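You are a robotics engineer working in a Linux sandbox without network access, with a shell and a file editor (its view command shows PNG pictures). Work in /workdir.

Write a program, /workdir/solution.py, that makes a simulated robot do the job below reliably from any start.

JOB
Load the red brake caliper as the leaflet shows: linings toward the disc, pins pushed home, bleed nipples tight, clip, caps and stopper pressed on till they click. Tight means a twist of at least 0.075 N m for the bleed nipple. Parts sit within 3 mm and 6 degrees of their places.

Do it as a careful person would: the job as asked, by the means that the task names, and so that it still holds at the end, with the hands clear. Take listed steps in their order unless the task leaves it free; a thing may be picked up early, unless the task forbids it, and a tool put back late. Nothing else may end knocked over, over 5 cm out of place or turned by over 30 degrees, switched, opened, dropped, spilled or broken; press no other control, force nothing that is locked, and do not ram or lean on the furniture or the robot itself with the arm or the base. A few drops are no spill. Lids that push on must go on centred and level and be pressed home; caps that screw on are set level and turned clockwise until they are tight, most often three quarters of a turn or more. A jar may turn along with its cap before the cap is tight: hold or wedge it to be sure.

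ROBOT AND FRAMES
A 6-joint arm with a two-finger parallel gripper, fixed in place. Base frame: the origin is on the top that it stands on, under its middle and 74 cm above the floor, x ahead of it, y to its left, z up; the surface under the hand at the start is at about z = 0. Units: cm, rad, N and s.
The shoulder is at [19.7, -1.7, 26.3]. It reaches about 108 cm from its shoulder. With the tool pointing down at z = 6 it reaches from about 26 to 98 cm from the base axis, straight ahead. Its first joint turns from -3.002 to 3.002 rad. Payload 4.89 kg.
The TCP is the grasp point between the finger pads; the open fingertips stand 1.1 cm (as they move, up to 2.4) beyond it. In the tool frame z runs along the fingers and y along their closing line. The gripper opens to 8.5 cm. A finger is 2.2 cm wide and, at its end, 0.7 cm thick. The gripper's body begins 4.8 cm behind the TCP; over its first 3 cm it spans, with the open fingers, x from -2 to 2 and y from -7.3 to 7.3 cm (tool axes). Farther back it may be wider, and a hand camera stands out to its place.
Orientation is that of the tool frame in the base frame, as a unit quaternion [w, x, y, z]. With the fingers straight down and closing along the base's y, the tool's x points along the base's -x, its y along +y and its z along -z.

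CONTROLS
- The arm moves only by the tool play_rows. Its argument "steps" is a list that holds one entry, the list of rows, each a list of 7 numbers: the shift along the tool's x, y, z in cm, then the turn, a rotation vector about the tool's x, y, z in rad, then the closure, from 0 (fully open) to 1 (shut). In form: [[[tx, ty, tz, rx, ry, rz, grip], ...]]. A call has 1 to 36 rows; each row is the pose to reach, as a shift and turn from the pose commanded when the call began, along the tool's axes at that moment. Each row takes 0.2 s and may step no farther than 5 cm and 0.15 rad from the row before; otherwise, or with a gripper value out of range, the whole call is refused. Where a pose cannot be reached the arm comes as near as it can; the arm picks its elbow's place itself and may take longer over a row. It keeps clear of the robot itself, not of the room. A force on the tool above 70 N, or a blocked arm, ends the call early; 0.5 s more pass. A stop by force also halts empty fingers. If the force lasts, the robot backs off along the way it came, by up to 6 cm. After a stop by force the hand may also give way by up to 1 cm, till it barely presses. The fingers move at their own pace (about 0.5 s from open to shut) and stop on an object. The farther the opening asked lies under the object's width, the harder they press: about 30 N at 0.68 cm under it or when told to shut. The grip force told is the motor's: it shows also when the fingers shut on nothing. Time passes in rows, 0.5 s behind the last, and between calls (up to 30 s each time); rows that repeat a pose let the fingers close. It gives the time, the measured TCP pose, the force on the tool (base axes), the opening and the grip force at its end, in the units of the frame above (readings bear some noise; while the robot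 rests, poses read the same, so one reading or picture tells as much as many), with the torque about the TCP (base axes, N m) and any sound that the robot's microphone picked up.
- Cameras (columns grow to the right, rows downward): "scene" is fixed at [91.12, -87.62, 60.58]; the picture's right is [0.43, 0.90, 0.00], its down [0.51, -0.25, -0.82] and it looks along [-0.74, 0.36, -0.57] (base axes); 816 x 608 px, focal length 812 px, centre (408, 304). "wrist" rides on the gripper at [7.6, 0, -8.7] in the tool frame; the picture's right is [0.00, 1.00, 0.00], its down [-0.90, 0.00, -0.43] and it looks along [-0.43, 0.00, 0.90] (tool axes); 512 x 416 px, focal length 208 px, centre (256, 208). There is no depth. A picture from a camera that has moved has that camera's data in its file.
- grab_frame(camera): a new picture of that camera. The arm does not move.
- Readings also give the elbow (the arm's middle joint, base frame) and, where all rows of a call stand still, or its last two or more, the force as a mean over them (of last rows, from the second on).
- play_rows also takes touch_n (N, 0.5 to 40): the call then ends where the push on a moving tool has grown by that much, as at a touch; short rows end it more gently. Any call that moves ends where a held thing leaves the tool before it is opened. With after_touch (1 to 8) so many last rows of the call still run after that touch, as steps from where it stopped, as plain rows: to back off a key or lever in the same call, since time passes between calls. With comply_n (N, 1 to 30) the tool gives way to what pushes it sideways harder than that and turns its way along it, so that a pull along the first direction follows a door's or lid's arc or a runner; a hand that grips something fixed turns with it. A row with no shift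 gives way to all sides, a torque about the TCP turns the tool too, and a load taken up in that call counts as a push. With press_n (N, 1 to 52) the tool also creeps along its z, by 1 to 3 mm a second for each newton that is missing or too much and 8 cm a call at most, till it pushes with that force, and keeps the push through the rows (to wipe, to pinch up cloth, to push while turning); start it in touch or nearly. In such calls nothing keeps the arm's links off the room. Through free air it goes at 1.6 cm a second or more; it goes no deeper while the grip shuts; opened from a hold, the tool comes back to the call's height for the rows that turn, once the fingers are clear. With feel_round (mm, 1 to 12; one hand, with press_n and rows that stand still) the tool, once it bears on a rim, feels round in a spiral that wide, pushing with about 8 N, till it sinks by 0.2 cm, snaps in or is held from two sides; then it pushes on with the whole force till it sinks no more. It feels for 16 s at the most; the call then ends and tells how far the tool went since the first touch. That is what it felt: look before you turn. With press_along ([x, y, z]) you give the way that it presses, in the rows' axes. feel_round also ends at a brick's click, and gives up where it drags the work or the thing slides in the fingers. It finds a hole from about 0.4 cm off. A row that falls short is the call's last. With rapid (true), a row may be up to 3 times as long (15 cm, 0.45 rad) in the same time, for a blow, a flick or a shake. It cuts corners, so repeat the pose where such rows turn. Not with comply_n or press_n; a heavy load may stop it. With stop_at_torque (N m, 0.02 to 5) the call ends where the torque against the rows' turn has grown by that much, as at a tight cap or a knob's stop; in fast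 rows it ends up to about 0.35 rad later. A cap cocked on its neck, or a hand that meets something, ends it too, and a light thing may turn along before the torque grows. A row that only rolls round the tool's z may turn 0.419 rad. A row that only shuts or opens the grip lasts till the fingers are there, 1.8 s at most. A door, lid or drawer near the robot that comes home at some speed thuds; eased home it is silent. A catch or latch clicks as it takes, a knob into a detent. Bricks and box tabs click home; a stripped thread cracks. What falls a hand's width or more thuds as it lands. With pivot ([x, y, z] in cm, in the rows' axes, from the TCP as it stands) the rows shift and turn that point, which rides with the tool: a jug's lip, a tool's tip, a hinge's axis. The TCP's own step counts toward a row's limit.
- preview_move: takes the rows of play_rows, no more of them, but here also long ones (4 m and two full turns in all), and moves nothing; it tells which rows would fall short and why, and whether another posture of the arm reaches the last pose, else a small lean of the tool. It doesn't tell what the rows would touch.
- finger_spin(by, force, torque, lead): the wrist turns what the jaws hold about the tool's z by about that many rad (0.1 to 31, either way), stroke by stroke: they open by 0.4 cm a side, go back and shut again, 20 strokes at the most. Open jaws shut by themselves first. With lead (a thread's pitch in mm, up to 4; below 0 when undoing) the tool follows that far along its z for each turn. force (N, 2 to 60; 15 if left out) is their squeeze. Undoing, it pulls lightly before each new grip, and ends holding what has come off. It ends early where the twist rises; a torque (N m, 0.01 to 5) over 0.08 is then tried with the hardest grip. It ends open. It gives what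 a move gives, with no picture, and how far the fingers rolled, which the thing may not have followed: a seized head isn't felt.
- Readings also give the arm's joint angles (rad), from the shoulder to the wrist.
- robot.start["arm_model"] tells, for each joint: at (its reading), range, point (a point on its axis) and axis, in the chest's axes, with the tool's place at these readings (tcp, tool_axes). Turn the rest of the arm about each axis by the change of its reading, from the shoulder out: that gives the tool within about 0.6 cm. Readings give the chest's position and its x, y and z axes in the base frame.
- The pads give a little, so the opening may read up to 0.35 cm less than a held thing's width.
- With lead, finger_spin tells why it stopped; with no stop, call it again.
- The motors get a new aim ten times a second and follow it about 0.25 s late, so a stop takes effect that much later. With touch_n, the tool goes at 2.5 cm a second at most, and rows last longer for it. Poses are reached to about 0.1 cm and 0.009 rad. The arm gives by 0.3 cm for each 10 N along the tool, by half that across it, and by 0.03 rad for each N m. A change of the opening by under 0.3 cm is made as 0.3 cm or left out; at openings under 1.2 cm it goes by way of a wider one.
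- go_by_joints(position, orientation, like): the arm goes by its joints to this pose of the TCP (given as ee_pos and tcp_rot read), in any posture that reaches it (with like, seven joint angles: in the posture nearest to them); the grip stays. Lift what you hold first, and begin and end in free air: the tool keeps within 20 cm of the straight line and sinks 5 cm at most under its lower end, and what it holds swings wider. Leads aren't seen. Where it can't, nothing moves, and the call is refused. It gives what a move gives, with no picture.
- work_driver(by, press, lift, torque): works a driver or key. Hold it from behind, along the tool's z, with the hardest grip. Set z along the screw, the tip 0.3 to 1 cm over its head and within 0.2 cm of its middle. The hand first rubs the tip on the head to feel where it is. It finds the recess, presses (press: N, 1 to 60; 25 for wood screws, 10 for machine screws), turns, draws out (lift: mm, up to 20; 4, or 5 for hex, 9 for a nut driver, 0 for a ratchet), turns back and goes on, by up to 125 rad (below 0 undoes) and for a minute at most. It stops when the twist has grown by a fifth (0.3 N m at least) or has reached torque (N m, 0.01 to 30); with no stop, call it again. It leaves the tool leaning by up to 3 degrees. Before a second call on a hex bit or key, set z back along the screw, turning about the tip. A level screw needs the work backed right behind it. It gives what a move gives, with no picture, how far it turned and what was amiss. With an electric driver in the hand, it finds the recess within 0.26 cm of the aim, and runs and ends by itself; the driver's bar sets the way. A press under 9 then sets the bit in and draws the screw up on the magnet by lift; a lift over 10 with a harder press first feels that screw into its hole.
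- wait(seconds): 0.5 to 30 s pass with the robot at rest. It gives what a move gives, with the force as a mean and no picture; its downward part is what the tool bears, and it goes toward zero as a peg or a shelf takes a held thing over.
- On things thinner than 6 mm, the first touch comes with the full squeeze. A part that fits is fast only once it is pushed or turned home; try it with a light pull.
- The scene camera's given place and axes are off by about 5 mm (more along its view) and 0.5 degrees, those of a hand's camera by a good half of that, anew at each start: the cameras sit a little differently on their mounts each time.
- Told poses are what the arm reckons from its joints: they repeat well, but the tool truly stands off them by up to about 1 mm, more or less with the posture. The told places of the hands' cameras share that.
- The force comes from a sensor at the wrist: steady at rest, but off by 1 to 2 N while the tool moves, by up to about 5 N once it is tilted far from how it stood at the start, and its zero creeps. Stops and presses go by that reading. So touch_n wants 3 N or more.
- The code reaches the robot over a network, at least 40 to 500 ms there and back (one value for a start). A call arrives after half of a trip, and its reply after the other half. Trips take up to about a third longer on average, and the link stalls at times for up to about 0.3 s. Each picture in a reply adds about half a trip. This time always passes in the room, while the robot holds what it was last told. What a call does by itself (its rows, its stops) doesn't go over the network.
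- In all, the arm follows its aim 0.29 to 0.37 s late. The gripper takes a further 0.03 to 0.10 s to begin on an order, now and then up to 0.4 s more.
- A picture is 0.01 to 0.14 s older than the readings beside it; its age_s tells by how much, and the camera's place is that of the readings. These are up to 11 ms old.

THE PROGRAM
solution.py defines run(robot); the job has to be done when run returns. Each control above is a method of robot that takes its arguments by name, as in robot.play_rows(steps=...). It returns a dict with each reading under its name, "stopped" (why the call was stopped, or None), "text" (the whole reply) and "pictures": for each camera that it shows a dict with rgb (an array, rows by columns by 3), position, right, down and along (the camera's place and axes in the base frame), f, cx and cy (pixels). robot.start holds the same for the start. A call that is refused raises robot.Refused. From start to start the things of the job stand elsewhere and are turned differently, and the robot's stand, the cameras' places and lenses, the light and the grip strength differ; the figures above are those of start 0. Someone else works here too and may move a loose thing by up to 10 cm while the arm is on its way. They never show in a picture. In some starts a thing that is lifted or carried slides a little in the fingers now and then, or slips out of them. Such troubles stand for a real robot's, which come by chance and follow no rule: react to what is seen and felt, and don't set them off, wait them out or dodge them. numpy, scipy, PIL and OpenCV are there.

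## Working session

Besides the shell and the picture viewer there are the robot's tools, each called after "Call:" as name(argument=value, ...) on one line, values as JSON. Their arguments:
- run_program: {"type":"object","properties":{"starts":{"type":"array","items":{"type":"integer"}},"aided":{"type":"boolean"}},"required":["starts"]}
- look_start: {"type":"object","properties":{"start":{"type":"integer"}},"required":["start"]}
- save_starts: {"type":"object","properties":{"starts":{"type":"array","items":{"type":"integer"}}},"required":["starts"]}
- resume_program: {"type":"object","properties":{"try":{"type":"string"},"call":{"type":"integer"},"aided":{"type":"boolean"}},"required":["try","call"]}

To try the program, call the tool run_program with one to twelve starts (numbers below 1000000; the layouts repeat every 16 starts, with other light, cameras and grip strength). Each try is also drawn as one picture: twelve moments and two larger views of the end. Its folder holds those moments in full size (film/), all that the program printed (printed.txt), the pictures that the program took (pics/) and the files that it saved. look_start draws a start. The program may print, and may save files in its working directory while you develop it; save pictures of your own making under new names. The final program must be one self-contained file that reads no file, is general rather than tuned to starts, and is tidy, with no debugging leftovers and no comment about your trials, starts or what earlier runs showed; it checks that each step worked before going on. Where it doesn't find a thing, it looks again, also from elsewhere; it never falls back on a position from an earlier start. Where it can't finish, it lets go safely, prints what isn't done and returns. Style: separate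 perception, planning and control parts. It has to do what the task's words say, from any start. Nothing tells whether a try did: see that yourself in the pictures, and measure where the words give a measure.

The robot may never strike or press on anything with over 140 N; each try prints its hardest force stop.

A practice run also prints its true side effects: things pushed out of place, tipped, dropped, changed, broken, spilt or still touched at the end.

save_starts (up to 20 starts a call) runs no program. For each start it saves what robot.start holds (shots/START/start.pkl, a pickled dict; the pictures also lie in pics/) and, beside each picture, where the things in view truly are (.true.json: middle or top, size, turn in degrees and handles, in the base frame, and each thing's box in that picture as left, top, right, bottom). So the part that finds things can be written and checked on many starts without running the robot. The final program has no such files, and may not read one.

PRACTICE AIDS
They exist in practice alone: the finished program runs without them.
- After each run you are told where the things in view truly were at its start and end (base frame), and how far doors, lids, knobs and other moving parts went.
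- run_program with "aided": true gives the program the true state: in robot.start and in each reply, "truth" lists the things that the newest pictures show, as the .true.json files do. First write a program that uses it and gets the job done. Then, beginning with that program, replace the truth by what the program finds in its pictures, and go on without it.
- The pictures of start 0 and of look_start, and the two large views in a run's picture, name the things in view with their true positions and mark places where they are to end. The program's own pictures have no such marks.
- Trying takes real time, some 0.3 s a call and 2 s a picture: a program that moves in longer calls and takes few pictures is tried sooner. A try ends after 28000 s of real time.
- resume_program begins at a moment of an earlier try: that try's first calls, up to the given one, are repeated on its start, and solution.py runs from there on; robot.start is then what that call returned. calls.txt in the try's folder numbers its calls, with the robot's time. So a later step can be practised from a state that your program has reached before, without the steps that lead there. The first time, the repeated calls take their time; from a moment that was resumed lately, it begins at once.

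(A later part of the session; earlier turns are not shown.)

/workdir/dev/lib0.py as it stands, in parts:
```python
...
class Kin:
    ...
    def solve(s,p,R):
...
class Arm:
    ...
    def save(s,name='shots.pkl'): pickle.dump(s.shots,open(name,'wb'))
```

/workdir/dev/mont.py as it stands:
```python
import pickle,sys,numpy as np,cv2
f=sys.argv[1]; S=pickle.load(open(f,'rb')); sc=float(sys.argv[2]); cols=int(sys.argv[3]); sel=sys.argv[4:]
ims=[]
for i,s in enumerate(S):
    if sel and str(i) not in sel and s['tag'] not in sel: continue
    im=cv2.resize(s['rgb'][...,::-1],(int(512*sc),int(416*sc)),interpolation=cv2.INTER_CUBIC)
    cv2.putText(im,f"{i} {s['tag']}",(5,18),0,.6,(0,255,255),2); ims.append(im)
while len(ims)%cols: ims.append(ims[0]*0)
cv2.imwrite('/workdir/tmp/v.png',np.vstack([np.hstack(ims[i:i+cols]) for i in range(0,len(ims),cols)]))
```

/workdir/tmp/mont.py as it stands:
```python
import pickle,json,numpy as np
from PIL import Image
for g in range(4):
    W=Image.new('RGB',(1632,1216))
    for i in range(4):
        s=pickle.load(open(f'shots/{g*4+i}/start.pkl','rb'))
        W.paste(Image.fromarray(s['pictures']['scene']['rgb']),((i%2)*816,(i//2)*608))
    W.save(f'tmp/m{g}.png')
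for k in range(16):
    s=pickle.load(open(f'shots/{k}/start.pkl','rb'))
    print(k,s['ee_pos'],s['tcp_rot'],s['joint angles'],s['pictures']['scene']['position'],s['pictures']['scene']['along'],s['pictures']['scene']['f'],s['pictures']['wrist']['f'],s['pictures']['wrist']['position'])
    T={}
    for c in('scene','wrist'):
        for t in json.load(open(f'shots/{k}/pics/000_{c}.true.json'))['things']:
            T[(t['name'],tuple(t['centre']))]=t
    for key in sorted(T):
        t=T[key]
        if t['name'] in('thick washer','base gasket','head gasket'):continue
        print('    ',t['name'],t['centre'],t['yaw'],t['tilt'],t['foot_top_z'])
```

Call:
run_program(starts=[2])

```text
start 2: the program ran to its end; ended at 145 s after 115 calls; force stops 0; side effects: none; picture: runs/004_start2/film.png
truly, at the start (base frame, cm): caliper pad middle [21.7, 85.5, 4.0], turned -90.0 degrees; pad shim middle [31.5, 85.5, 4.6], turned -90.0 degrees; pad pin middle [32.2, 48.4, 2.3], turned -90.0 degrees; caliper pad middle [26.5, 85.5, 4.0], turned -90.0 degrees; pad shim middle [35.7, 85.5, 4.6], turned -90.0 degrees; pad pin middle [32.2, 52.0, 2.3], turned -90.0 degrees; spring clip middle [36.7, 70.0, 0.9], turned 106.0 degrees; bleed nipple middle [39.1, 42.7, 0.7], turned -144.0 degrees; bleed nipple middle [40.0, 61.5, 0.7], turned 144.0 degrees; dust cap middle [34.1, 37.5, 0.8], turned 52.0 degrees; dust cap middle [11.7, 42.8, 0.8], turned -33.0 degrees; port stopper middle [17.2, 51.4, 0.9], turned 65.0 degrees
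truly, at the end (base frame, cm): caliper pad middle [21.7, 85.5, 4.0], turned -90.0 degrees; pad shim middle [31.5, 85.5, 4.6], turned -90.0 degrees; pad pin middle [32.2, 48.4, 2.3], turned -90.0 degrees; caliper pad middle [26.5, 85.5, 4.0], turned -90.0 degrees; pad shim middle [35.7, 85.5, 4.6], turned -90.0 degrees; pad pin middle [32.2, 52.0, 2.3], turned -90.0 degrees; spring clip middle [36.7, 70.0, 0.9], turned 106.0 degrees; bleed nipple middle [39.1, 42.7, 0.7], turned -144.0 degrees; bleed nipple middle [40.0, 61.5, 0.7], turned 144.0 degrees; dust cap middle [34.1, 37.5, 0.8], turned 52.0 degrees; dust cap middle [11.7, 42.8, 0.8], turned -33.0 degrees; port stopper middle [17.2, 51.4, 0.9], turned 65.0 degrees; caliper leaflet middle [54.9, 70.1, 13.3], turned -94.0 degrees; thick washer middle [27.6, 26.9, 2.0], turned -90.0 degrees; base gasket middle [35.4, 25.9, 1.9], turned -90.0 degrees; thick washer middle [27.6, 23.3, 2.0], turned -90.0 degrees
0.001  0.004 -0.003] [ 1.058  0.668  1.503  2.169  1.566 -0.511] [28.    66.471 13.394]
cal315 err [0.026 0.014 0.006] [-0.001  0.007 -0.001] [ 1.054  0.674  1.489  2.159  1.567 -1.3  ] [28.374 66.626 13.394]
cal360 err [-0.019 -0.01   0.006] [ 0.     0.002 -0.002] [ 1.054  0.682  1.477  2.157  1.569 -2.084] [28.529 67.    13.394]
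cal400 err [-0.005  0.04  -0.054] [-0.003  0.003  0.004] [ 1.059  0.689  1.463  2.149  1.571 -2.784] [28.405 67.34  13.394]
top270 err [-0.03  -0.008  0.06 ] [-0.002 -0.005  0.001] [ 1.143  1.011  0.892  1.497  1.752 -0.389] [28.    70.108 10.32 ]
top180 err [-0.008 -0.03   0.03 ] [-0.004  0.002  0.001] [0.906 0.829 1.276 1.817 1.23  0.857] [31.108 67.    10.32 ]
top90 err [-0.03   0.018 -0.02 ] [-0.003  0.002 -0.001] [0.949 0.62  1.913 2.896 1.321 2.566] [28.    63.892 10.32 ]
front err [-0.007 -0.03  -0.038] [-0.001  0.003  0.004] [1.251 0.717 1.62  2.506 2.042 1.208] [25.537 67.    11.648]
right err [-0.04  -0.027  0.062] [-0.003 -0.005 -0.003] [ 0.942  0.607  1.929  2.955  1.29  -0.567] [28.    64.537 11.648]
rack err [-0.001 -0.01   0.006] [0.002 0.002 0.004] [1.164 1.14  0.597 1.737 1.569 1.161] [28.171 85.5   13.394]
rackf err [-0.004 -0.01   0.03 ] [-0.001  0.003  0.002] [1.368 1.119 0.834 2.089 2.154 1.325] [23.524 85.5   11.63 ]
rack2 err [-0.01   0.029 -0.034] [ 0.     0.003 -0.006] [ 1.157  1.127  0.621  1.749  1.569 -0.41 ] [28.7   84.971 13.394]
skip rack3
rack4 err [-0.01  -0.002  0.017] [-0.003  0.002  0.002] [ 1.07   0.866  1.386  2.697  1.339 -0.449] [28.7   81.012 12.113]
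rack5 err [-0.014 -0.002 -0.032] [0.002 0.003 0.002] [ 1.079  1.136  0.614  1.721  1.37  -1.719] [30.754 84.752 13.122]
board0 err [-0.069 -0.03   0.057] [0.    0.002 0.   ] [ 0.916  0.508  2.037  2.543  1.569 -2.225] [27.509 50.     6.783]
board2 err [-0.03   0.009  0.067] [-0.003  0.     0.001] [ 0.913  0.532  1.988  2.519  1.573 -0.658] [28.7   51.191  6.783]
board3 err [-0.01   0.005  0.04 ] [-0.001 -0.004  0.004] [ 1.028  0.721  1.6    1.941  1.796 -0.501] [28.7   53.115  5.82 ]
board err [0.009 0.    0.027] [0.    0.004 0.002] [0.88  0.524 2.005 2.527 1.567 0.876] [29.891 50.     6.783]
boardf err [-0.012 -0.03   0.012] [-0.002  0.001 -0.001] [1.11  0.59  2.136 2.962 2.016 1.056] [27.452 50.     6.768]
8.5 0.0 8.52 0.1
7 0.17647058823529416 7.0 0.1
6 0.2941176470588235 6.0 0.0
5 0.4117647058823529 5.0 0.2
4 0.5294117647058824 4.0 0.0
3 0.6470588235294117 3.04 0.1
2 0.7647058823529411 2.04 0.0
1 0.8823529411764706 1.04 0.0
0 1.0 0.0 22.8
```

```bash
cd /workdir; head -12 runs/004_start2/printed.txt; python3 dev/mont.py runs/004_start2/shots.pkl 1.9 2 front right top180 top270
```

```text
[26.01 65.   28.  ] [0. 0. 0.] [18.4  65.03 36.74] [ 0.429 -0.    -0.903] [-0.     1.    -0.001] [1.073 0.473 1.408 1.88  1.571 1.073]
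[26.01 65.   28.01] [0. 0. 0.] [18.4  65.03 36.74] [ 0.429 -0.    -0.903] [-0.  1. -0.] [1.073 0.473 1.408 1.88  1.571 1.073]
[26.   64.98 27.99] [0. 0. 0.] [18.4  65.03 36.74] [ 0.429 -0.    -0.903] [-0.     1.    -0.001] [1.073 0.473 1.408 1.88  1.571 1.073]
[26.   64.99 28.  ] [0. 0. 0.] [18.4  65.04 36.74] [ 0.429 -0.    -0.903] [-0.  1. -0.] [1.073 0.473 1.408 1.88  1.571 1.073]
[26.   64.99 28.  ] [0. 0. 0.] [18.4  65.04 36.74] [ 0.429 -0.    -0.903] [-0.  1. -0.] [1.073 0.473 1.408 1.88  1.571 1.073]
[26.   64.99 28.  ] [0. 0. 0.] [18.4  65.04 36.74] [ 0.429 -0.    -0.903] [-0.  1. -0.] [1.073 0.473 1.408 1.88  1.571 1.073]
[26.   64.99 28.  ] [0. 0. 0.] [18.4  65.04 36.74] [ 0.429 -0.    -0.903] [-0.  1. -0.] [1.073 0.473 1.408 1.88  1.571 1.073]
cal90 err [ 0.    -0.019 -0.004] [-0.003  0.    -0.001] [1.066 0.689 1.463 2.149 1.573 2.639] [28.    67.529 13.394]
cal135 err [ 0.044 -0.014 -0.004] [-0.003 -0.003  0.001] [1.07  0.684 1.473 2.157 1.574 1.854] [27.626 67.374 13.394]
cal180 err [ 0.009  0.01  -0.004] [ 0.002 -0.002  0.006] [1.07  0.675 1.489 2.166 1.573 1.065] [27.471 67.    13.394]
cal225 err [-0.016  0.014 -0.024] [0.004 0.002 0.005] [1.065 0.668 1.503 2.173 1.569 0.274] [27.626 66.626 13.394]
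cal270 err [-0.02  -0.001 -0.044] [ 0.001  0.004 -0.003] [ 1.058  0.668  1.503  2.169  1.566 -0.511] [28.    66.471 13.394]
```

View /workdir/tmp/v.png

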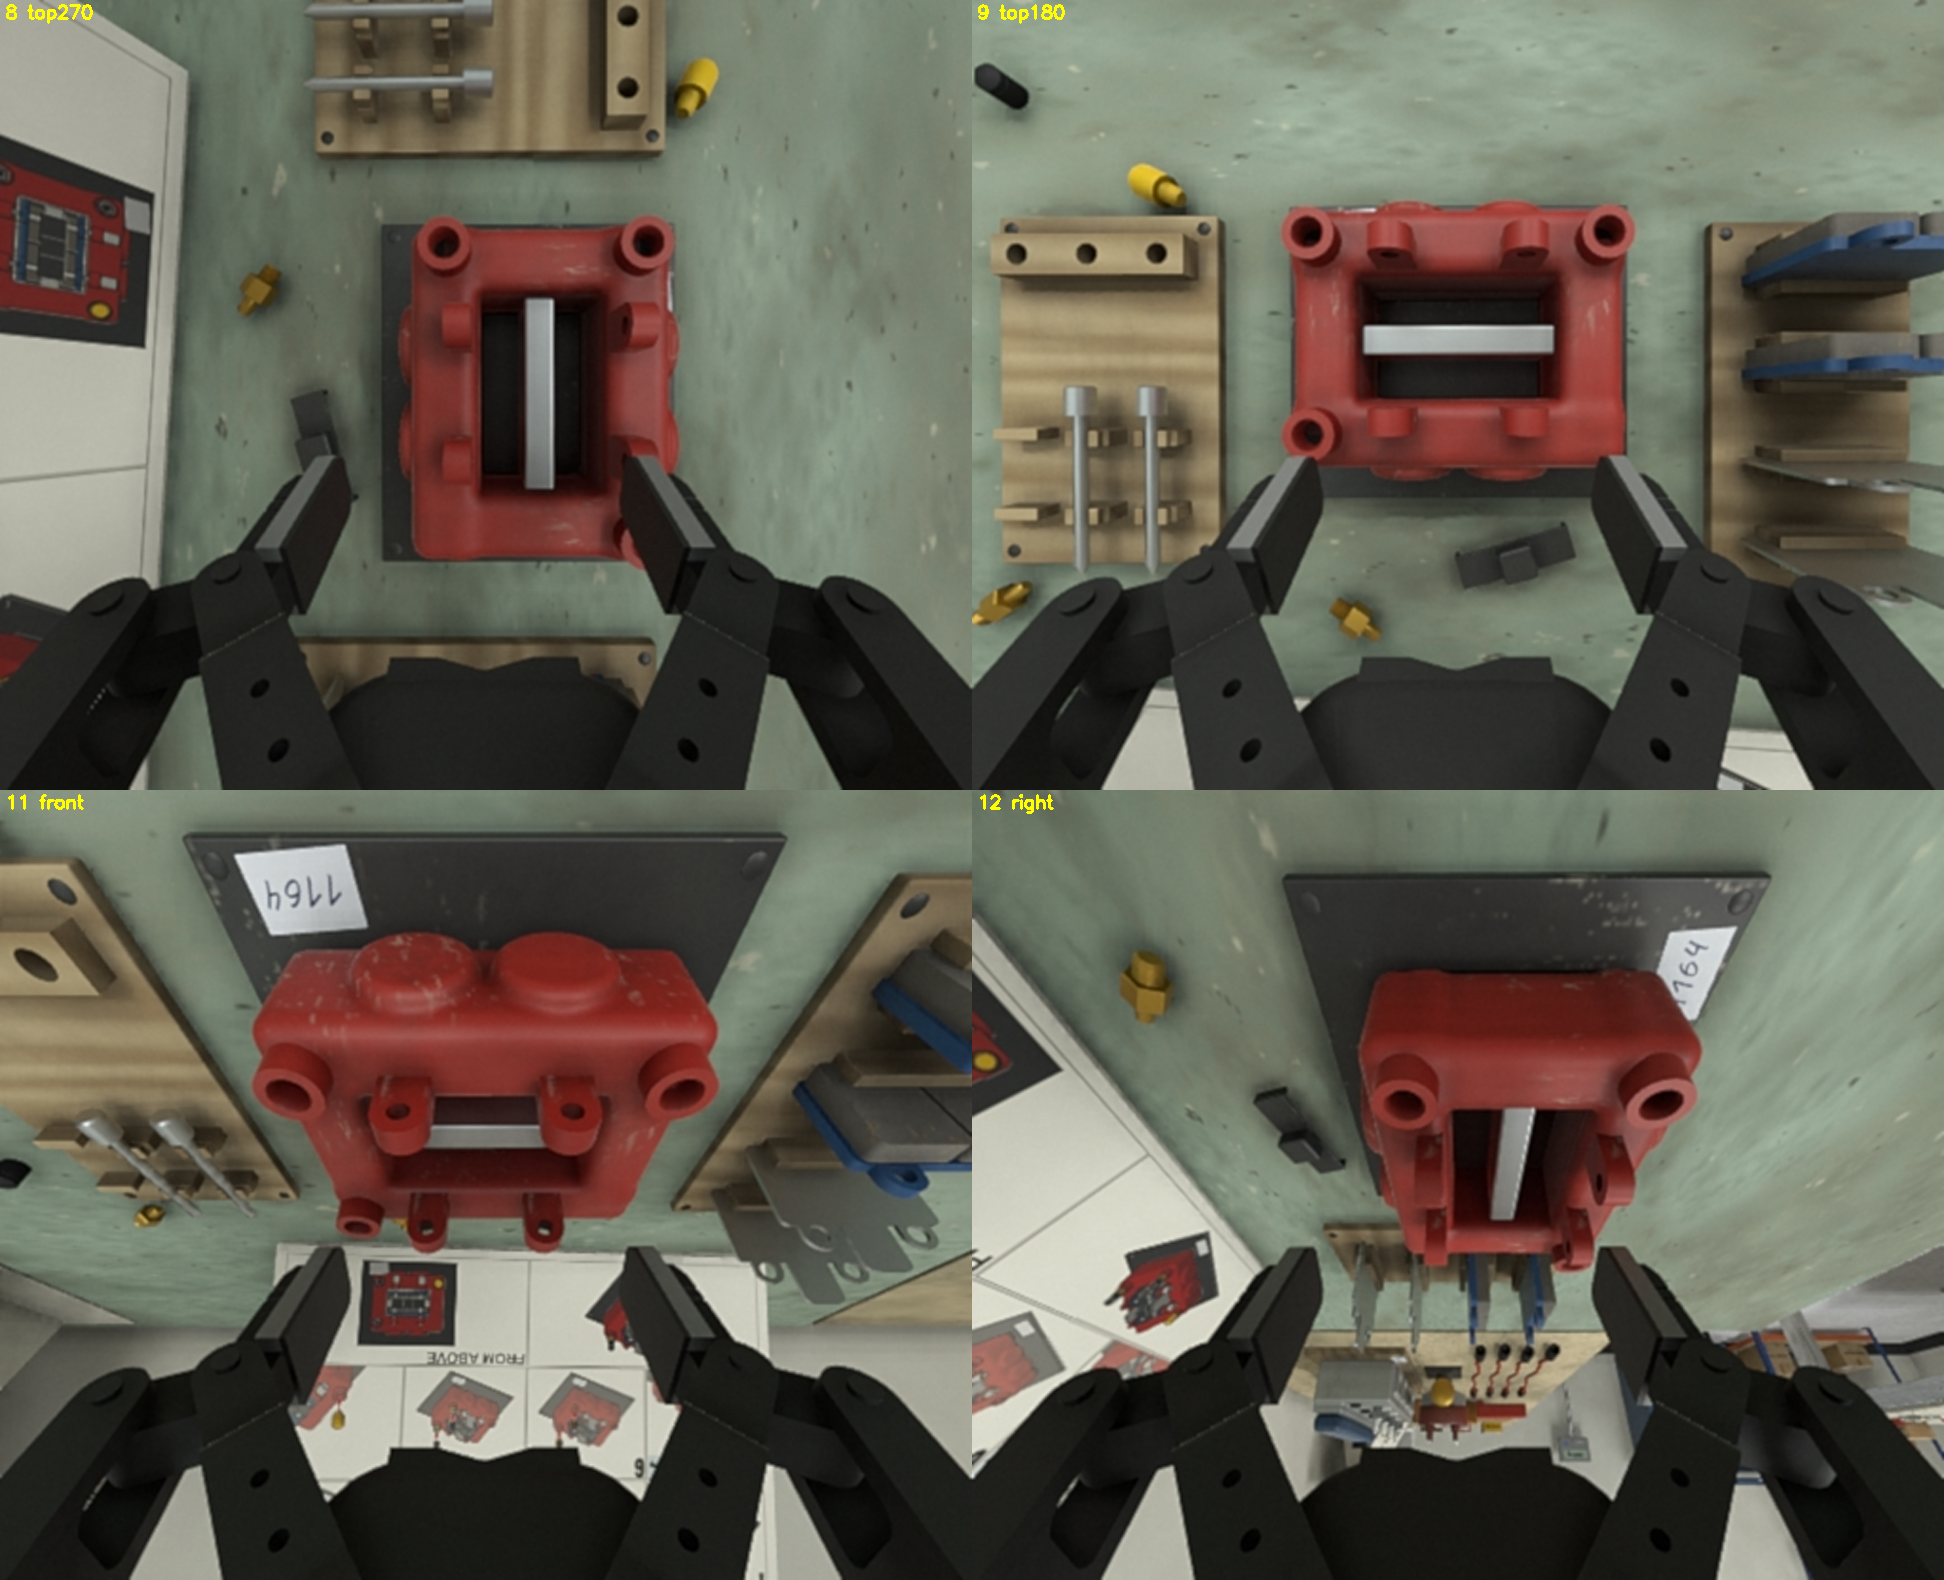

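```bash
cd /workdir; cat > dev/ba.py <<'E'
import pickle,sys,numpy as np,cv2
from scipy.optimize import least_squares
from scipy.spatial.transform import Rotation as Rot
np.set_printoptions(precision=4,suppress=True,linewidth=170)
def cam(d,x=np.zeros(6)):
    R=np.array([d['right'],d['down'],d['along']]).T; R=Rot.from_matrix(R).as_matrix()
    return np.array(d['position'])+R@x[:3],R@Rot.from_rotvec(x[3:6]).as_matrix()
def gmask():
    m=np.full((416,512),255,np.uint8)
    cv2.fillPoly(m,[np.array([[0,416],[0,345],[60,295],[120,275],[165,232],[192,232],[192,275],[165,340],[347,340],[320,275],[320,232],[347,232],[392,275],[452,295],[512,345],[512,416]])],0); return m
def calibrate(S):
    sift=cv2.SIFT_create(contrastThreshold=.008); K=[]
    for d in S:
        g=cv2.resize(cv2.cvtColor(d['rgb'],cv2.COLOR_RGB2GRAY),None,fx=2,fy=2,interpolation=cv2.INTER_CUBIC)
        k,de=sift.detectAndCompute(g,cv2.resize(gmask(),None,fx=2,fy=2)); K.append((np.array([x.pt for x in k])/2-.25+.5-.125,de))
    M=[]
    for i in range(len(S)):
        for j in range(i):
            for m in cv2.BFMatcher().knnMatch(K[i][1],K[j][1],k=2):
                if m[0].distance<.7*m[1].distance: M.append((i,j,*K[i][0][m[0].queryIdx],*K[j][0][m[0].trainIdx]))
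    M=np.array(M); I=M[:,0].astype(int);J=M[:,1].astype(int); f=S[0]['f']
    def res(x,pts=False):
        C=[cam(d,x) for d in S]; P=np.array([c[0] for c in C]);R=np.array([c[1] for c in C])
        def ray(I,uv):
            r=np.einsum('nij,nj->ni',R[I],np.c_[(uv[:,0]-256-x[6])/f/(1+x[8]),(uv[:,1]-208-x[7])/f/(1+x[8]),np.ones(len(uv))]); return r/np.linalg.norm(r,axis=1)[:,None]
        a,b=ray(I,M[:,2:4]),ray(J,M[:,4:6]); n=np.cross(a,b); nn=np.linalg.norm(n,axis=1); dP=P[J]-P[I]
        t=np.einsum('ij,ij->i',np.cross(dP,b),n)/nn**2
        e=np.einsum('ij,ij->i',dP,n)/nn/np.maximum(abs(t),10)*f
        return (e,P[I]+a*t[:,None],nn) if pts else e
    x=np.zeros(9); e,X,nn=res(x,True); ok=(abs(e)<8)&(nn>.15)&(X[:,2]>-2)&(X[:,2]<20)
    for sc in(2,.7,.3):
        x=least_squares(lambda x:np.r_[res(x)[ok],x[6:8]*30,x[8]*1e4],x,loss='cauchy',f_scale=sc,x_scale=[1,1,1,.05,.05,.05,1,1,.01]).x
    e,X,nn=res(x,True); g=ok&(abs(e)<.7); print(len(M),ok.sum(),g.sum(),np.median(abs(e[ok])),x, 'table z',np.median(X[g&(abs(X[:,2])<.4),2]))
    return x[:6]
if __name__=='__main__':
    S=[d for d in pickle.load(open(sys.argv[1],'rb')) if d['cam']=='wrist' and d['opening']>8.3]
    x=calibrate(S); np.save(sys.argv[1]+'.cal.npy',x); calibrate(S[::2]); calibrate(S[1::2])
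E
time python3 dev/ba.py runs/004_start2/shots.pkl
cat > dev/rect.py <<'E'
import pickle,sys,numpy as np,cv2
from ba import cam
def rect(d,x,O,U,V,ur,vr,ppc=60,grid=True):
    P,R=cam(d,x); O,U,V=map(np.array,(O,U,V))
    us=np.arange(ur[0],ur[1],1/ppc); vs=np.arange(vr[1],vr[0],-1/ppc)
    X=(O+us[None,:,None]*U+vs[:,None,None]*V-P)@R
    im=cv2.remap(d['rgb'][...,::-1],(X[...,0]/X[...,2]*d['f']+d['cx']-.5).astype('f4'),(X[...,1]/X[...,2]*d['f']+d['cy']-.5).astype('f4'),cv2.INTER_CUBIC)
    im=(255*(im/255.)**.7).astype('u1')
    if grid:
        for u in range(int(np.ceil(ur[0])),int(ur[1])+1):
            cv2.putText(im,str(u),(int((u-ur[0])*ppc)-5,12),0,.4,(255,255,0),1)
            for v in range(int(np.ceil(vr[0])),int(vr[1])+1):
                cv2.circle(im,(int(round((u-ur[0])*ppc)),int(round((vr[1]-v)*ppc))),1,(255,255,0),-1)
        for v in range(int(np.ceil(vr[0])),int(vr[1])+1): cv2.putText(im,str(v),(2,int((vr[1]-v)*ppc)+4),0,.4,(255,255,0),1)
    return im
def load(f):
    S=pickle.load(open(f,'rb')); return {d['tag']:d for d in S},np.load(f+'.cal.npy')
def tri(x,obs):
    A=np.zeros((3,3));b=np.zeros(3)
    for d,uv in obs:
        P,R=cam(d,x); r=R@[(uv[0]-d['cx'])/d['f'],(uv[1]-d['cy'])/d['f'],1]; r/=np.linalg.norm(r); M=np.eye(3)-np.outer(r,r); A+=M;b+=M@P
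    return np.linalg.solve(A,b)
def show(ims,cols):
    h=max(i.shape[0] for i in ims);w=max(i.shape[1] for i in ims)
    ims=[cv2.copyMakeBorder(i,0,h-i.shape[0],0,w-i.shape[1],0) for i in ims]
    while len(ims)%cols: ims.append(ims[0]*0)
    cv2.imwrite('/workdir/tmp/v.png',np.vstack([np.hstack(ims[i:i+cols]) for i in range(0,len(ims),cols)]))
E
cd dev; python3 - <<'E'
from rect import *
S,x=load('../runs/004_start2/shots.pkl')
def T(**k):
    off={'top270':(0,0),'top180':(972,0),'front':(0,790),'right':(972,790)}
    X=tri(x,[(S[t],((u-off[t][0])/1.9,(v-off[t][1])/1.9)) for t,(u,v) in k.items()]); return np.round([67-X[1],X[0]-25.7,X[2]],2)
print('boss back',T(top270=(442,242),top180=(1309,435),front=(357,1222),right=(1404,1102)))
print('boss front',T(top270=(648,242),top180=(1307,232),front=(290,1093),right=(1662,1101)))
print('port',T(top180=(1609,231),front=(682,1092)))
print('plate',T(front=(185,835),right=(1770,876)),T(top270=(382,224),right=(1284,876)))
print('disc',T(top270=(525,298),top180=(1364,354)),T(top270=(554,489),top180=(1553,325)))
print('holes',T(top270=(628,88),top180=(1156,253)),T(top270=(628,16),top180=(1086,253)))
print('board screws',T(top270=(652,135),top180=(1204,229),front=(63,890)))
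E
```

```text
13076 7020 5993 0.19673592786202682 [ 0.051   0.0307 -0.1502 -0.0018 -0.002   0.0035  0.0046 -0.0006  0.    ] table z 0.060534609858187594
3040 1529 1307 0.17835393365884306 [ 0.0481  0.0345 -0.1517 -0.0017 -0.0017  0.0034 -0.0001 -0.0003 -0.    ] table z 0.060596204674222776
2674 1427 1220 0.20830312118042144 [ 0.0515  0.0354 -0.1483 -0.0016 -0.0024  0.0037  0.0001 -0.0002  0.    ] table z 0.05411103215229218
boss back [5.55 3.85 7.04]
boss front [ 5.51 -3.62  7.15]
port [-5.53 -3.64  7.15]
plate [ 8.9  -7.68  0.43] [9.01 7.82 0.56]
disc [3.24 0.95 8.13] [-2.78  0.31 10.12]
holes [ 9.6  -2.19  9.13] [11.55 -2.09  9.43]
board screws [13.49 -6.42  0.75]
real	0m18.177s
user	0m29.875s
sys	0m1.113s
```

```bash
cd /workdir/dev; python3 - <<'E'
from rect import *
S,x=load('../runs/004_start2/shots.pkl')
O=np.array([25.8,67,0]);U=np.array([0,-1,0]);V=np.array([1,0,0]);Z=np.array([0,0,1])
ims=[rect(S[t],x,O+Z*z,U,V,(-8,8),(-6,6),52) for z,t in((5.9,'top180'),(5.9,'top270'),(7.1,'top180'),(7.1,'cal360'))]
ims+=[rect(S['front'],x,O+V*v,U,Z,(-8,8),(0,10),52) for v in(-3.6,2.4)]
show(ims,2)
E
```

```text
(no output)
```

View /workdir/tmp/v.png

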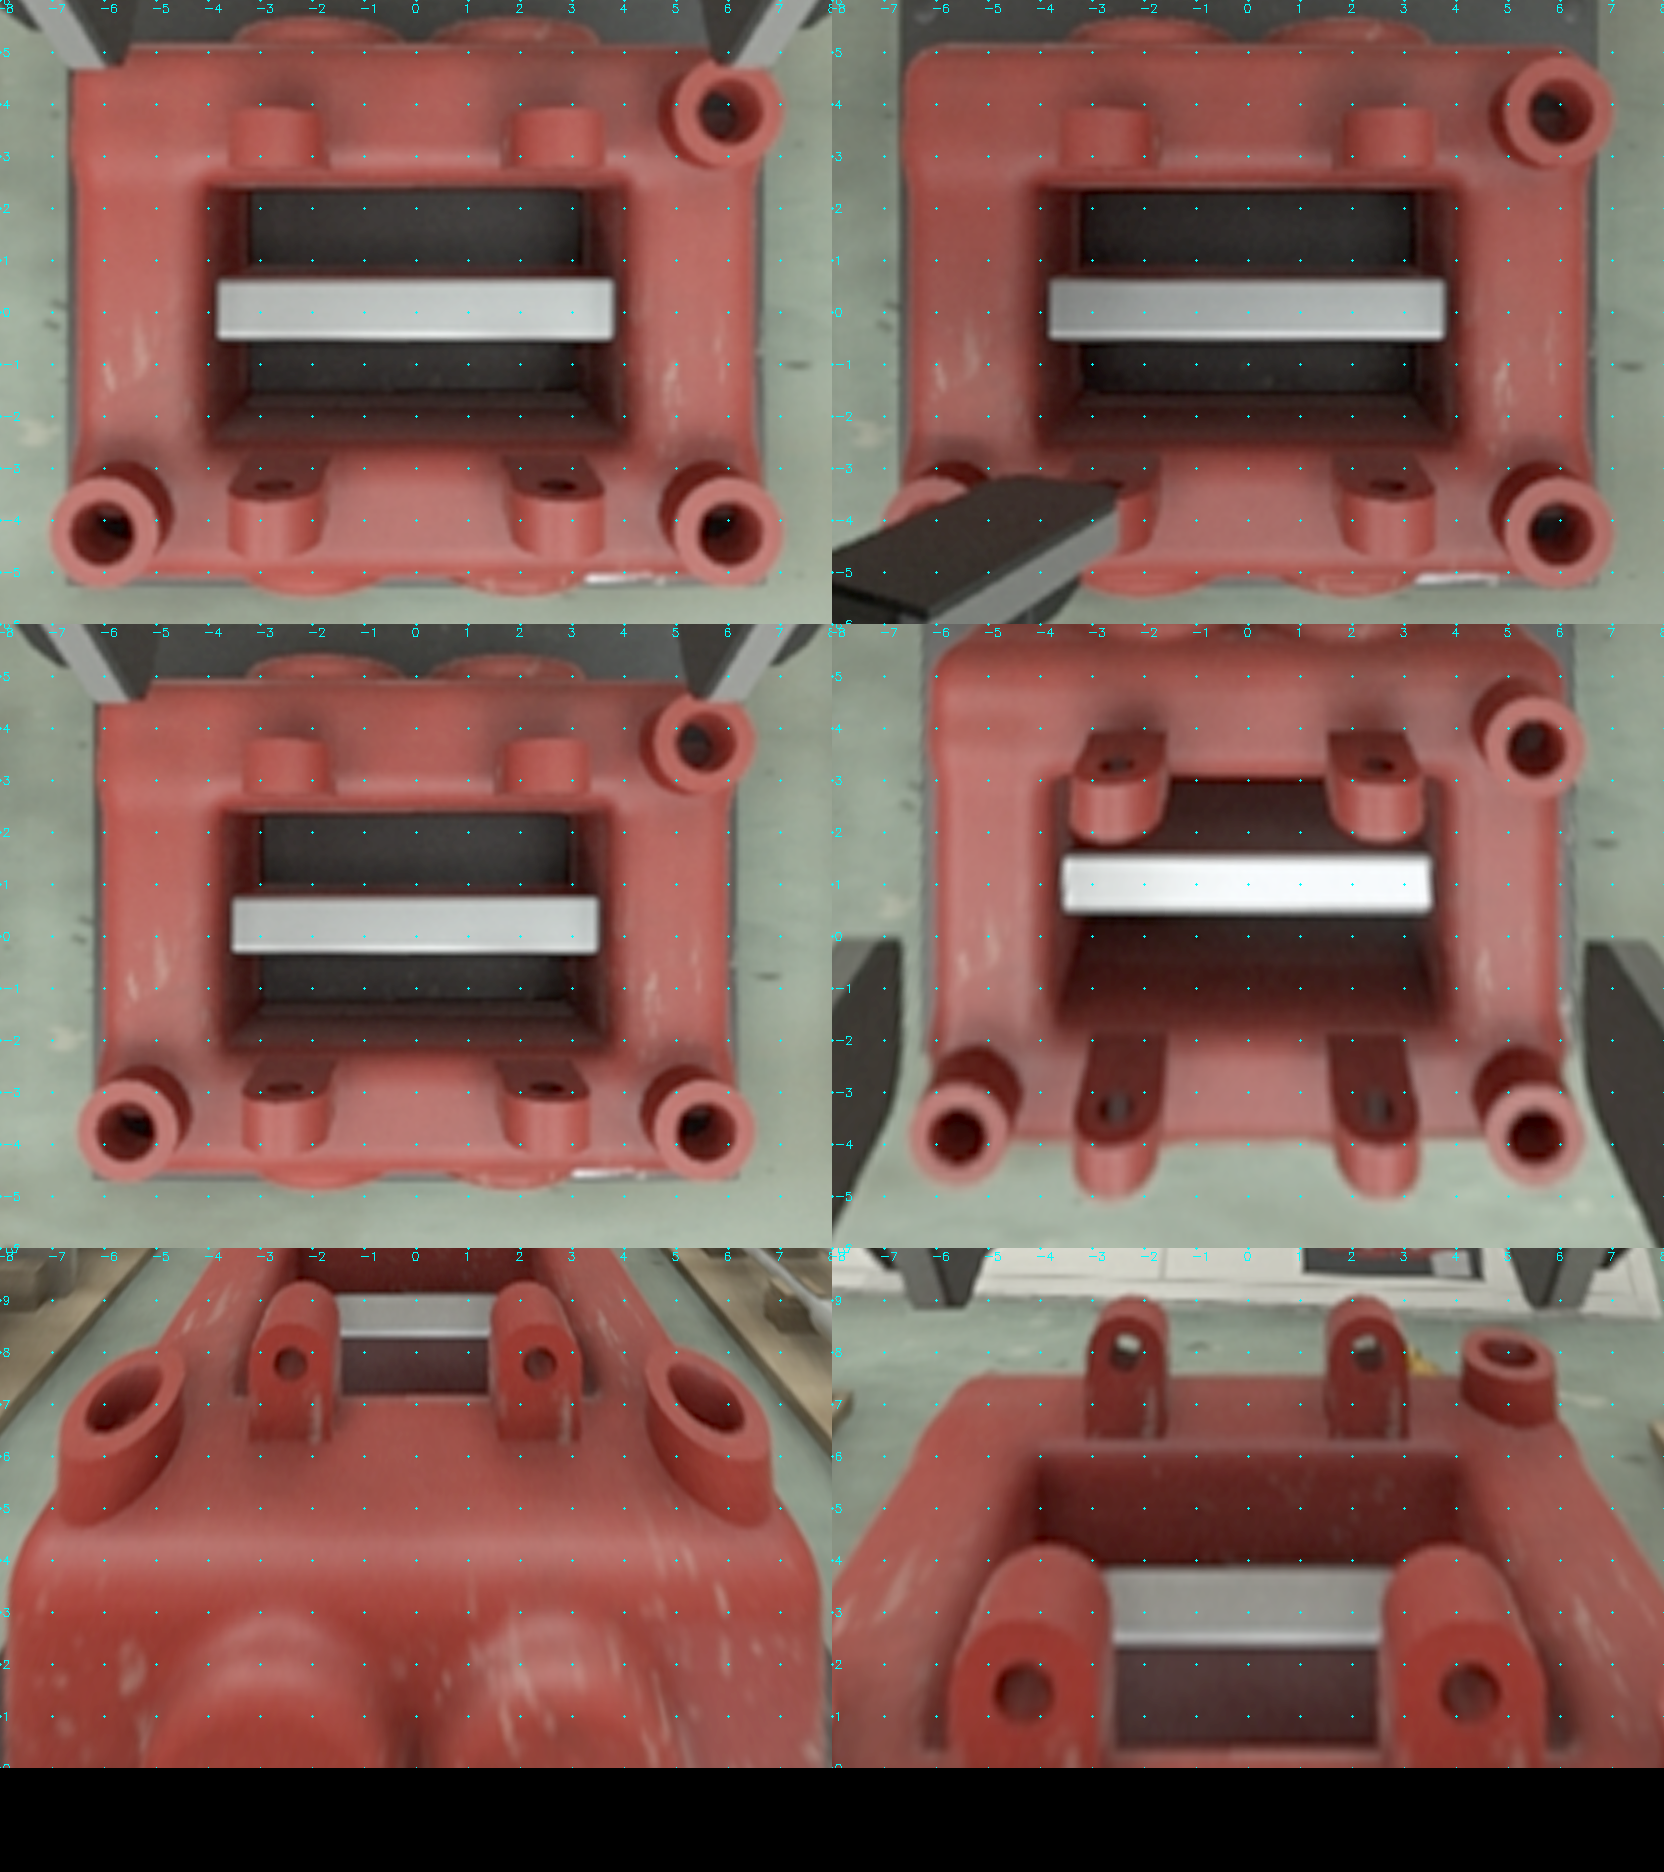

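```bash
cd /workdir/dev; python3 - <<'E'
from rect import *
S,x=load('../runs/004_start2/shots.pkl')
O=np.array([25.8,67,0]);U=np.array([0,-1,0]);V=np.array([1,0,0]);Z=np.array([0,0,1])
R=O-U*18.5
ims=[rect(S['rackf'],x,R+V*(-3.4),U,Z,(-6,6),(-1,9),55),rect(S['rack5'],x,R+V*9.9,U,Z,(-6,6),(-1,9),55)]
ims+=[cv2.resize(S[t]['rgb'][20:300,90:426,::-1],(660,550),interpolation=cv2.INTER_CUBIC) for t in ('rack4','rack2')]
ims+=[rect(S[t],x,O+Z*z,V,-U,(-5,11.5),(-22,-12),40) for t,z in (('board3',2.3),('board3',.8))]
show(ims,2)
E
```

```text
(no output)
```

View /workdir/tmp/v.png

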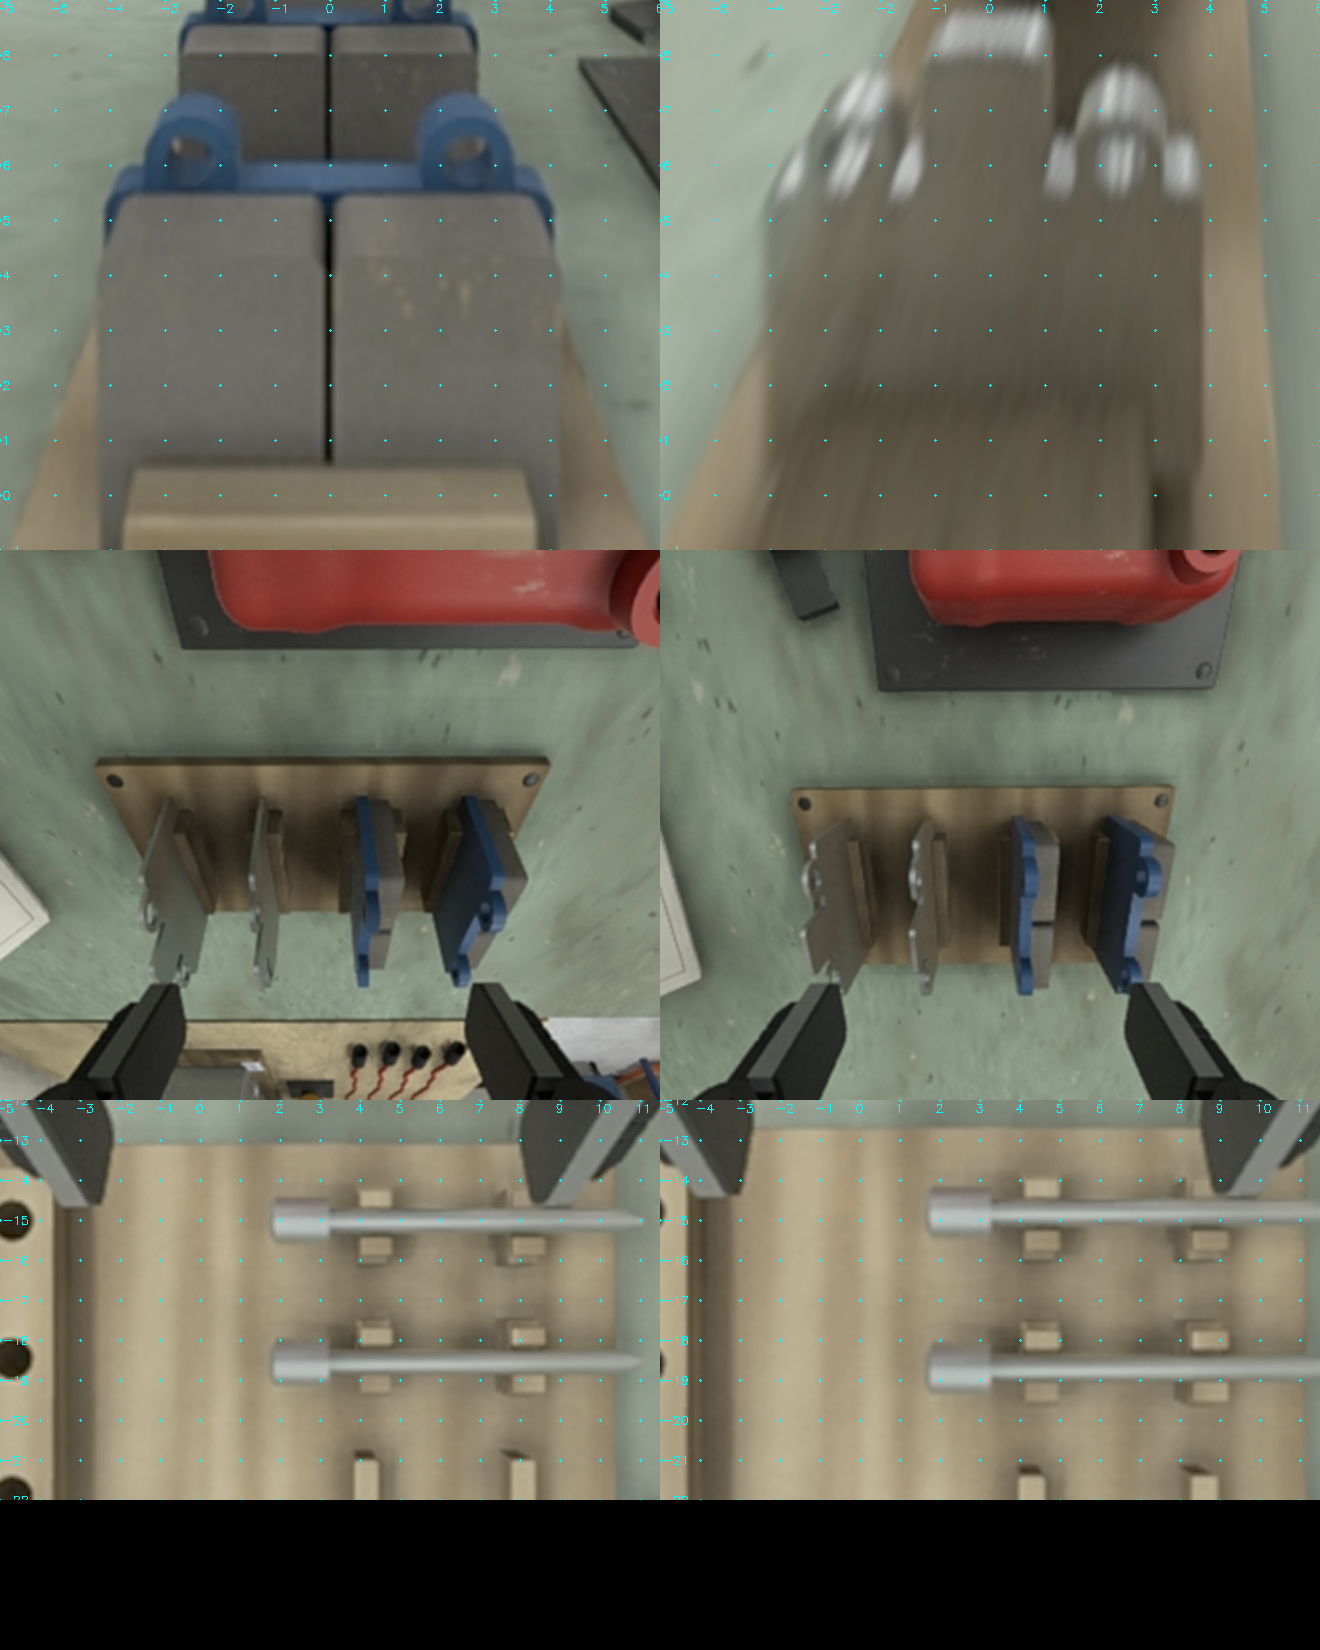

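```bash
cd /workdir/dev; cat > meas.py <<'E'
from rect import *
from ba import gmask
from scipy.ndimage import map_coordinates, gaussian_filter
from scipy.optimize import least_squares
GM=gmask()
def seg(a,b,n=12):
    a,b=np.array(a,float),np.array(b,float); t=np.linspace(.1,.9,n)[:,None]; return a+(b-a)*t,np.tile((b-a)/np.linalg.norm(b-a),(n,1))
def circ(c,r,ax='z',n=20,a0=0,a1=2*np.pi):
    a=a0+(np.arange(n)+.5)/n*(a1-a0); e1,e2={'z':([1,0,0],[0,1,0]),'v':([1,0,0],[0,0,1]),'u':([0,1,0],[0,0,1])}[ax]; e1,e2=np.array(e1),np.array(e2)
    return np.array(c)+r*(np.cos(a)[:,None]*e1+np.sin(a)[:,None]*e2),-np.sin(a)[:,None]*e1+np.cos(a)[:,None]*e2
def cat(*L): return np.vstack([l[0] for l in L]),np.vstack([l[1] for l in L])
def rectz(u0,u1,v0,v1,z,n=12): return cat(seg([u0,v0,z],[u1,v0,z],n),seg([u1,v0,z],[u1,v1,z],n),seg([u1,v1,z],[u0,v1,z],n),seg([u0,v1,z],[u0,v0,z],n))
def hidden(P,X,boxes):
    h=np.zeros(len(X),bool); D=P-X
    for lo,hi in boxes:
        t0=(np.array(lo)-X)/D; t1=(np.array(hi)-X)/D; a=np.minimum(t0,t1).max(1); b=np.maximum(t0,t1).min(1); h|=(b>np.maximum(a,0.004))&(a<1)
    return h
def fit(name,fun,p0,views,x,O,B,boxes=(),rng=(3,2,1.5),draw=None,vis=None):
    p=np.array(p0,float)
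    cams=[cam(d,x) for d in views]; cams=[(B.T@(P-O),B.T@R) for P,R in cams]
    def proj(X,k):
        P,R=cams[k]; Y=(X-P)@R; return Y[:,:2]/Y[:,2:]*views[k]['f']+[255.5,207.5]
    for r in rng:
        obs=[]; X,T=fun(p)
        for k,d in enumerate(views):
            uv=proj(X,k); t=proj(X+.01*T,k)-uv; t/=np.linalg.norm(t,axis=1)[:,None]; n=np.c_[-t[:,1],t[:,0]]
            ok=(uv>4).all(1)&(uv[:,0]<507)&(uv[:,1]<411); ok[ok]&=GM[uv[ok,1].astype(int),uv[ok,0].astype(int)]>0; ok&=~hidden(cams[k][0],X,boxes)
            if vis: ok&=vis(cams[k][0],X,T)
            s=np.arange(-r-.5,r+.51,.25); Q=uv[:,None]+s[None,:,None]*n[:,None]
            im=gaussian_filter(d['rgb'].astype('f4'),(.6,.6,0))
            pr=np.stack([map_coordinates(im[...,c],[Q[...,1],Q[...,0]],order=3) for c in range(3)],-1)
            g=np.linalg.norm(pr[:,2:]-pr[:,:-2],axis=2); i=g.argmax(1); ok&=(i>0)&(i<g.shape[1]-1)&(g.max(1)>3); i=i.clip(1,g.shape[1]-2); j=np.arange(len(g))
            o=s[i+1]+.25*.5*(g[j,i-1]-g[j,i+1])/np.minimum(g[j,i-1]-2*g[j,i]+g[j,i+1],-1e-6)
            obs.append((ok,uv+o[:,None]*n,n))
        def res(p):
            X=fun(p)[0]; return np.concatenate([((proj(X,k)-m)*n).sum(1)[ok] for k,(ok,m,n) in enumerate(obs)]+[(p-p0)*.05])
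        s=least_squares(res,p,loss='cauchy',f_scale=.3); p=s.x
    print(name,np.round(p,3),'n',len(s.fun),'med',np.round(np.median(abs(s.fun)),2)); return p
if __name__=='__main__':
    S,x=load('../runs/004_start2/shots.pkl'); O=np.array([25.8,67,0]); B=np.array([[0,-1,0],[1,0,0],[0,0,1.]]).T
    V=[d for t,d in S.items() if t[:3] in('cal','top','fro','rig')]
    body=[([-6.4,-4.9,.6],[-4.1,4.9,6]),([4.1,-4.9,.6],[6.4,4.9,6]),([-6.4,-4.9,.6],[6.4,-2.5,6]),([-6.4,2.5,.6],[6.4,4.9,6])]
    ears=[([u-.8,v-.5,6],[u+.8,v+.5,8.1]) for u in(-2.45,2.45) for v in(-3.1,3.1)]
    F=lambda n,f,p,v=V,b=body+ears,**k:fit(n,f,p,v,x,O,B,b,**k)
    F('disc',lambda p:rectz(*p),[-4,4,-.6,.6,5.3],rng=(5,3,2,1.5))
    for u,v in((5.55,3.7),(5.55,-3.7),(-5.55,-3.7)):
        F('boss hole',lambda p:circ(p[:3],p[3]),[u,v,7.1,.55]); F(' outer',lambda p:circ(p[:3],p[3]),[u,v,7.1,.97],rng=(2,1.5))
    for u in(-2.45,2.45):
        for v,sg in((-3.7,-1),(-2.7,1),(2.7,-1),(3.7,1)):
            F('ear hole',lambda p:circ(p[:3],p[3],'v'),[u,v,7.6,.35],b=[],vis=lambda P,X,T:sg*(P[1]-X[:,1])>3,rng=(4,2,1.5))
    F('plate',lambda p:rectz(*p,30),[-9,9,-7.8,7.8,.6],vis=lambda P,X,T:((P-X)*np.cross(T,[0,0,1])).sum(1)<0,v=[d for d in S.values() if d['cam']=='wrist' and d['opening']>8.3])
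    Vb=[d for t,d in S.items() if t[:3] in('boa','cal')]
    for u in(15,18.6,22.2): F('holder',lambda p:circ(p[:3],p[3]),[u,-4.6,2.3,.45],v=Vb,rng=(5,3,2))
    far=lambda P,X,T:((P-X)*np.cross(T,[0,0,1])).sum(1)<0
    F('board',lambda p:rectz(*p,30),[12.7,24.5,-7,11,.8],v=Vb,rng=(6,4,2,1.5))
    for u in (13.5,23.7):
        for v in (-6.4,10.2): F('screw',lambda p:circ(p[:3],p[3]),[u,v,.85,.33],v=Vb,rng=(6,4,2,1.5))
    Vr=[d for t,d in S.items() if t[:3] in('rac','cal')]
    F('rack',lambda p:rectz(*p,30),[-24,-13,-7,12.5,.8],v=Vr,rng=(8,4,2,1.5))
E
python3 meas.py; python3 - <<'E'
import sys; sys.path.insert(0,'/workdir/dev')
from rect import *
S,x=load('/workdir/runs/004_start2/shots.pkl')
O=np.array([25.8,67,0]);U=np.array([0,-1,0]);V=np.array([1,0,0]);Z=np.array([0,0,1])
show([rect(S['board2'],x,O+Z*.8,V,-U,(-9,13),(-26,-11),36),rect(S['rack2'],x,O+Z*.8,V,-U,(-9,14),(11,26),36)],2)
E
```

```text
disc [-3.921  3.875 -0.591  0.564  5.444] n 587 med 0.14
boss hole [5.475 3.693 7.284 0.569] n 239 med 0.2
 outer [5.47  3.701 7.257 0.951] n 225 med 0.2
boss hole [ 5.476 -3.695  7.293  0.572] n 230 med 0.19
 outer [ 5.47  -3.685  7.265  0.952] n 213 med 0.17
boss hole [-5.524 -3.705  7.276  0.57 ] n 215 med 0.18
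 outer [-5.515 -3.689  7.25   0.954] n 197 med 0.16
ear hole [-2.433 -3.557  7.729  0.329] n 24 med 0.04
ear hole [-2.458 -2.884  7.625  0.371] n 103 med 0.36
ear hole [-2.417  2.708  7.765  0.325] n 64 med 0.11
ear hole [-2.562  3.625  8.056  0.516] n 43 med 0.17
ear hole [ 2.387 -3.55   7.722  0.328] n 24 med 0.05
ear hole [ 2.379 -2.897  7.572  0.349] n 105 med 0.4
ear hole [2.439 3.006 7.517 0.272] n 58 med 0.16
ear hole [2.5   3.6   7.998 0.526] n 41 med 0.21
plate [-9.02   8.987 -7.808  7.786  0.552] n 1008 med 0.19
holder [14.978 -4.794  2.102  0.514] n 234 med 0.21
holder [18.475 -4.795  2.104  0.515] n 224 med 0.21
holder [21.97  -4.794  2.097  0.517] n 200 med 0.23
board [12.704 24.245 -7.199 11.146  0.805] n 1193 med 0.22
screw [13.382 -6.5    0.919  0.346] n 208 med 0.17
screw [13.384 10.486  0.86   0.328] n 194 med 0.1
screw [23.563 -6.499  0.905  0.358] n 150 med 0.23
screw [23.761 10.198  0.895  0.   ] n 134 med 0.23
rack [-23.712 -13.342  -6.793  12.765   0.764] n 916 med 0.16
```

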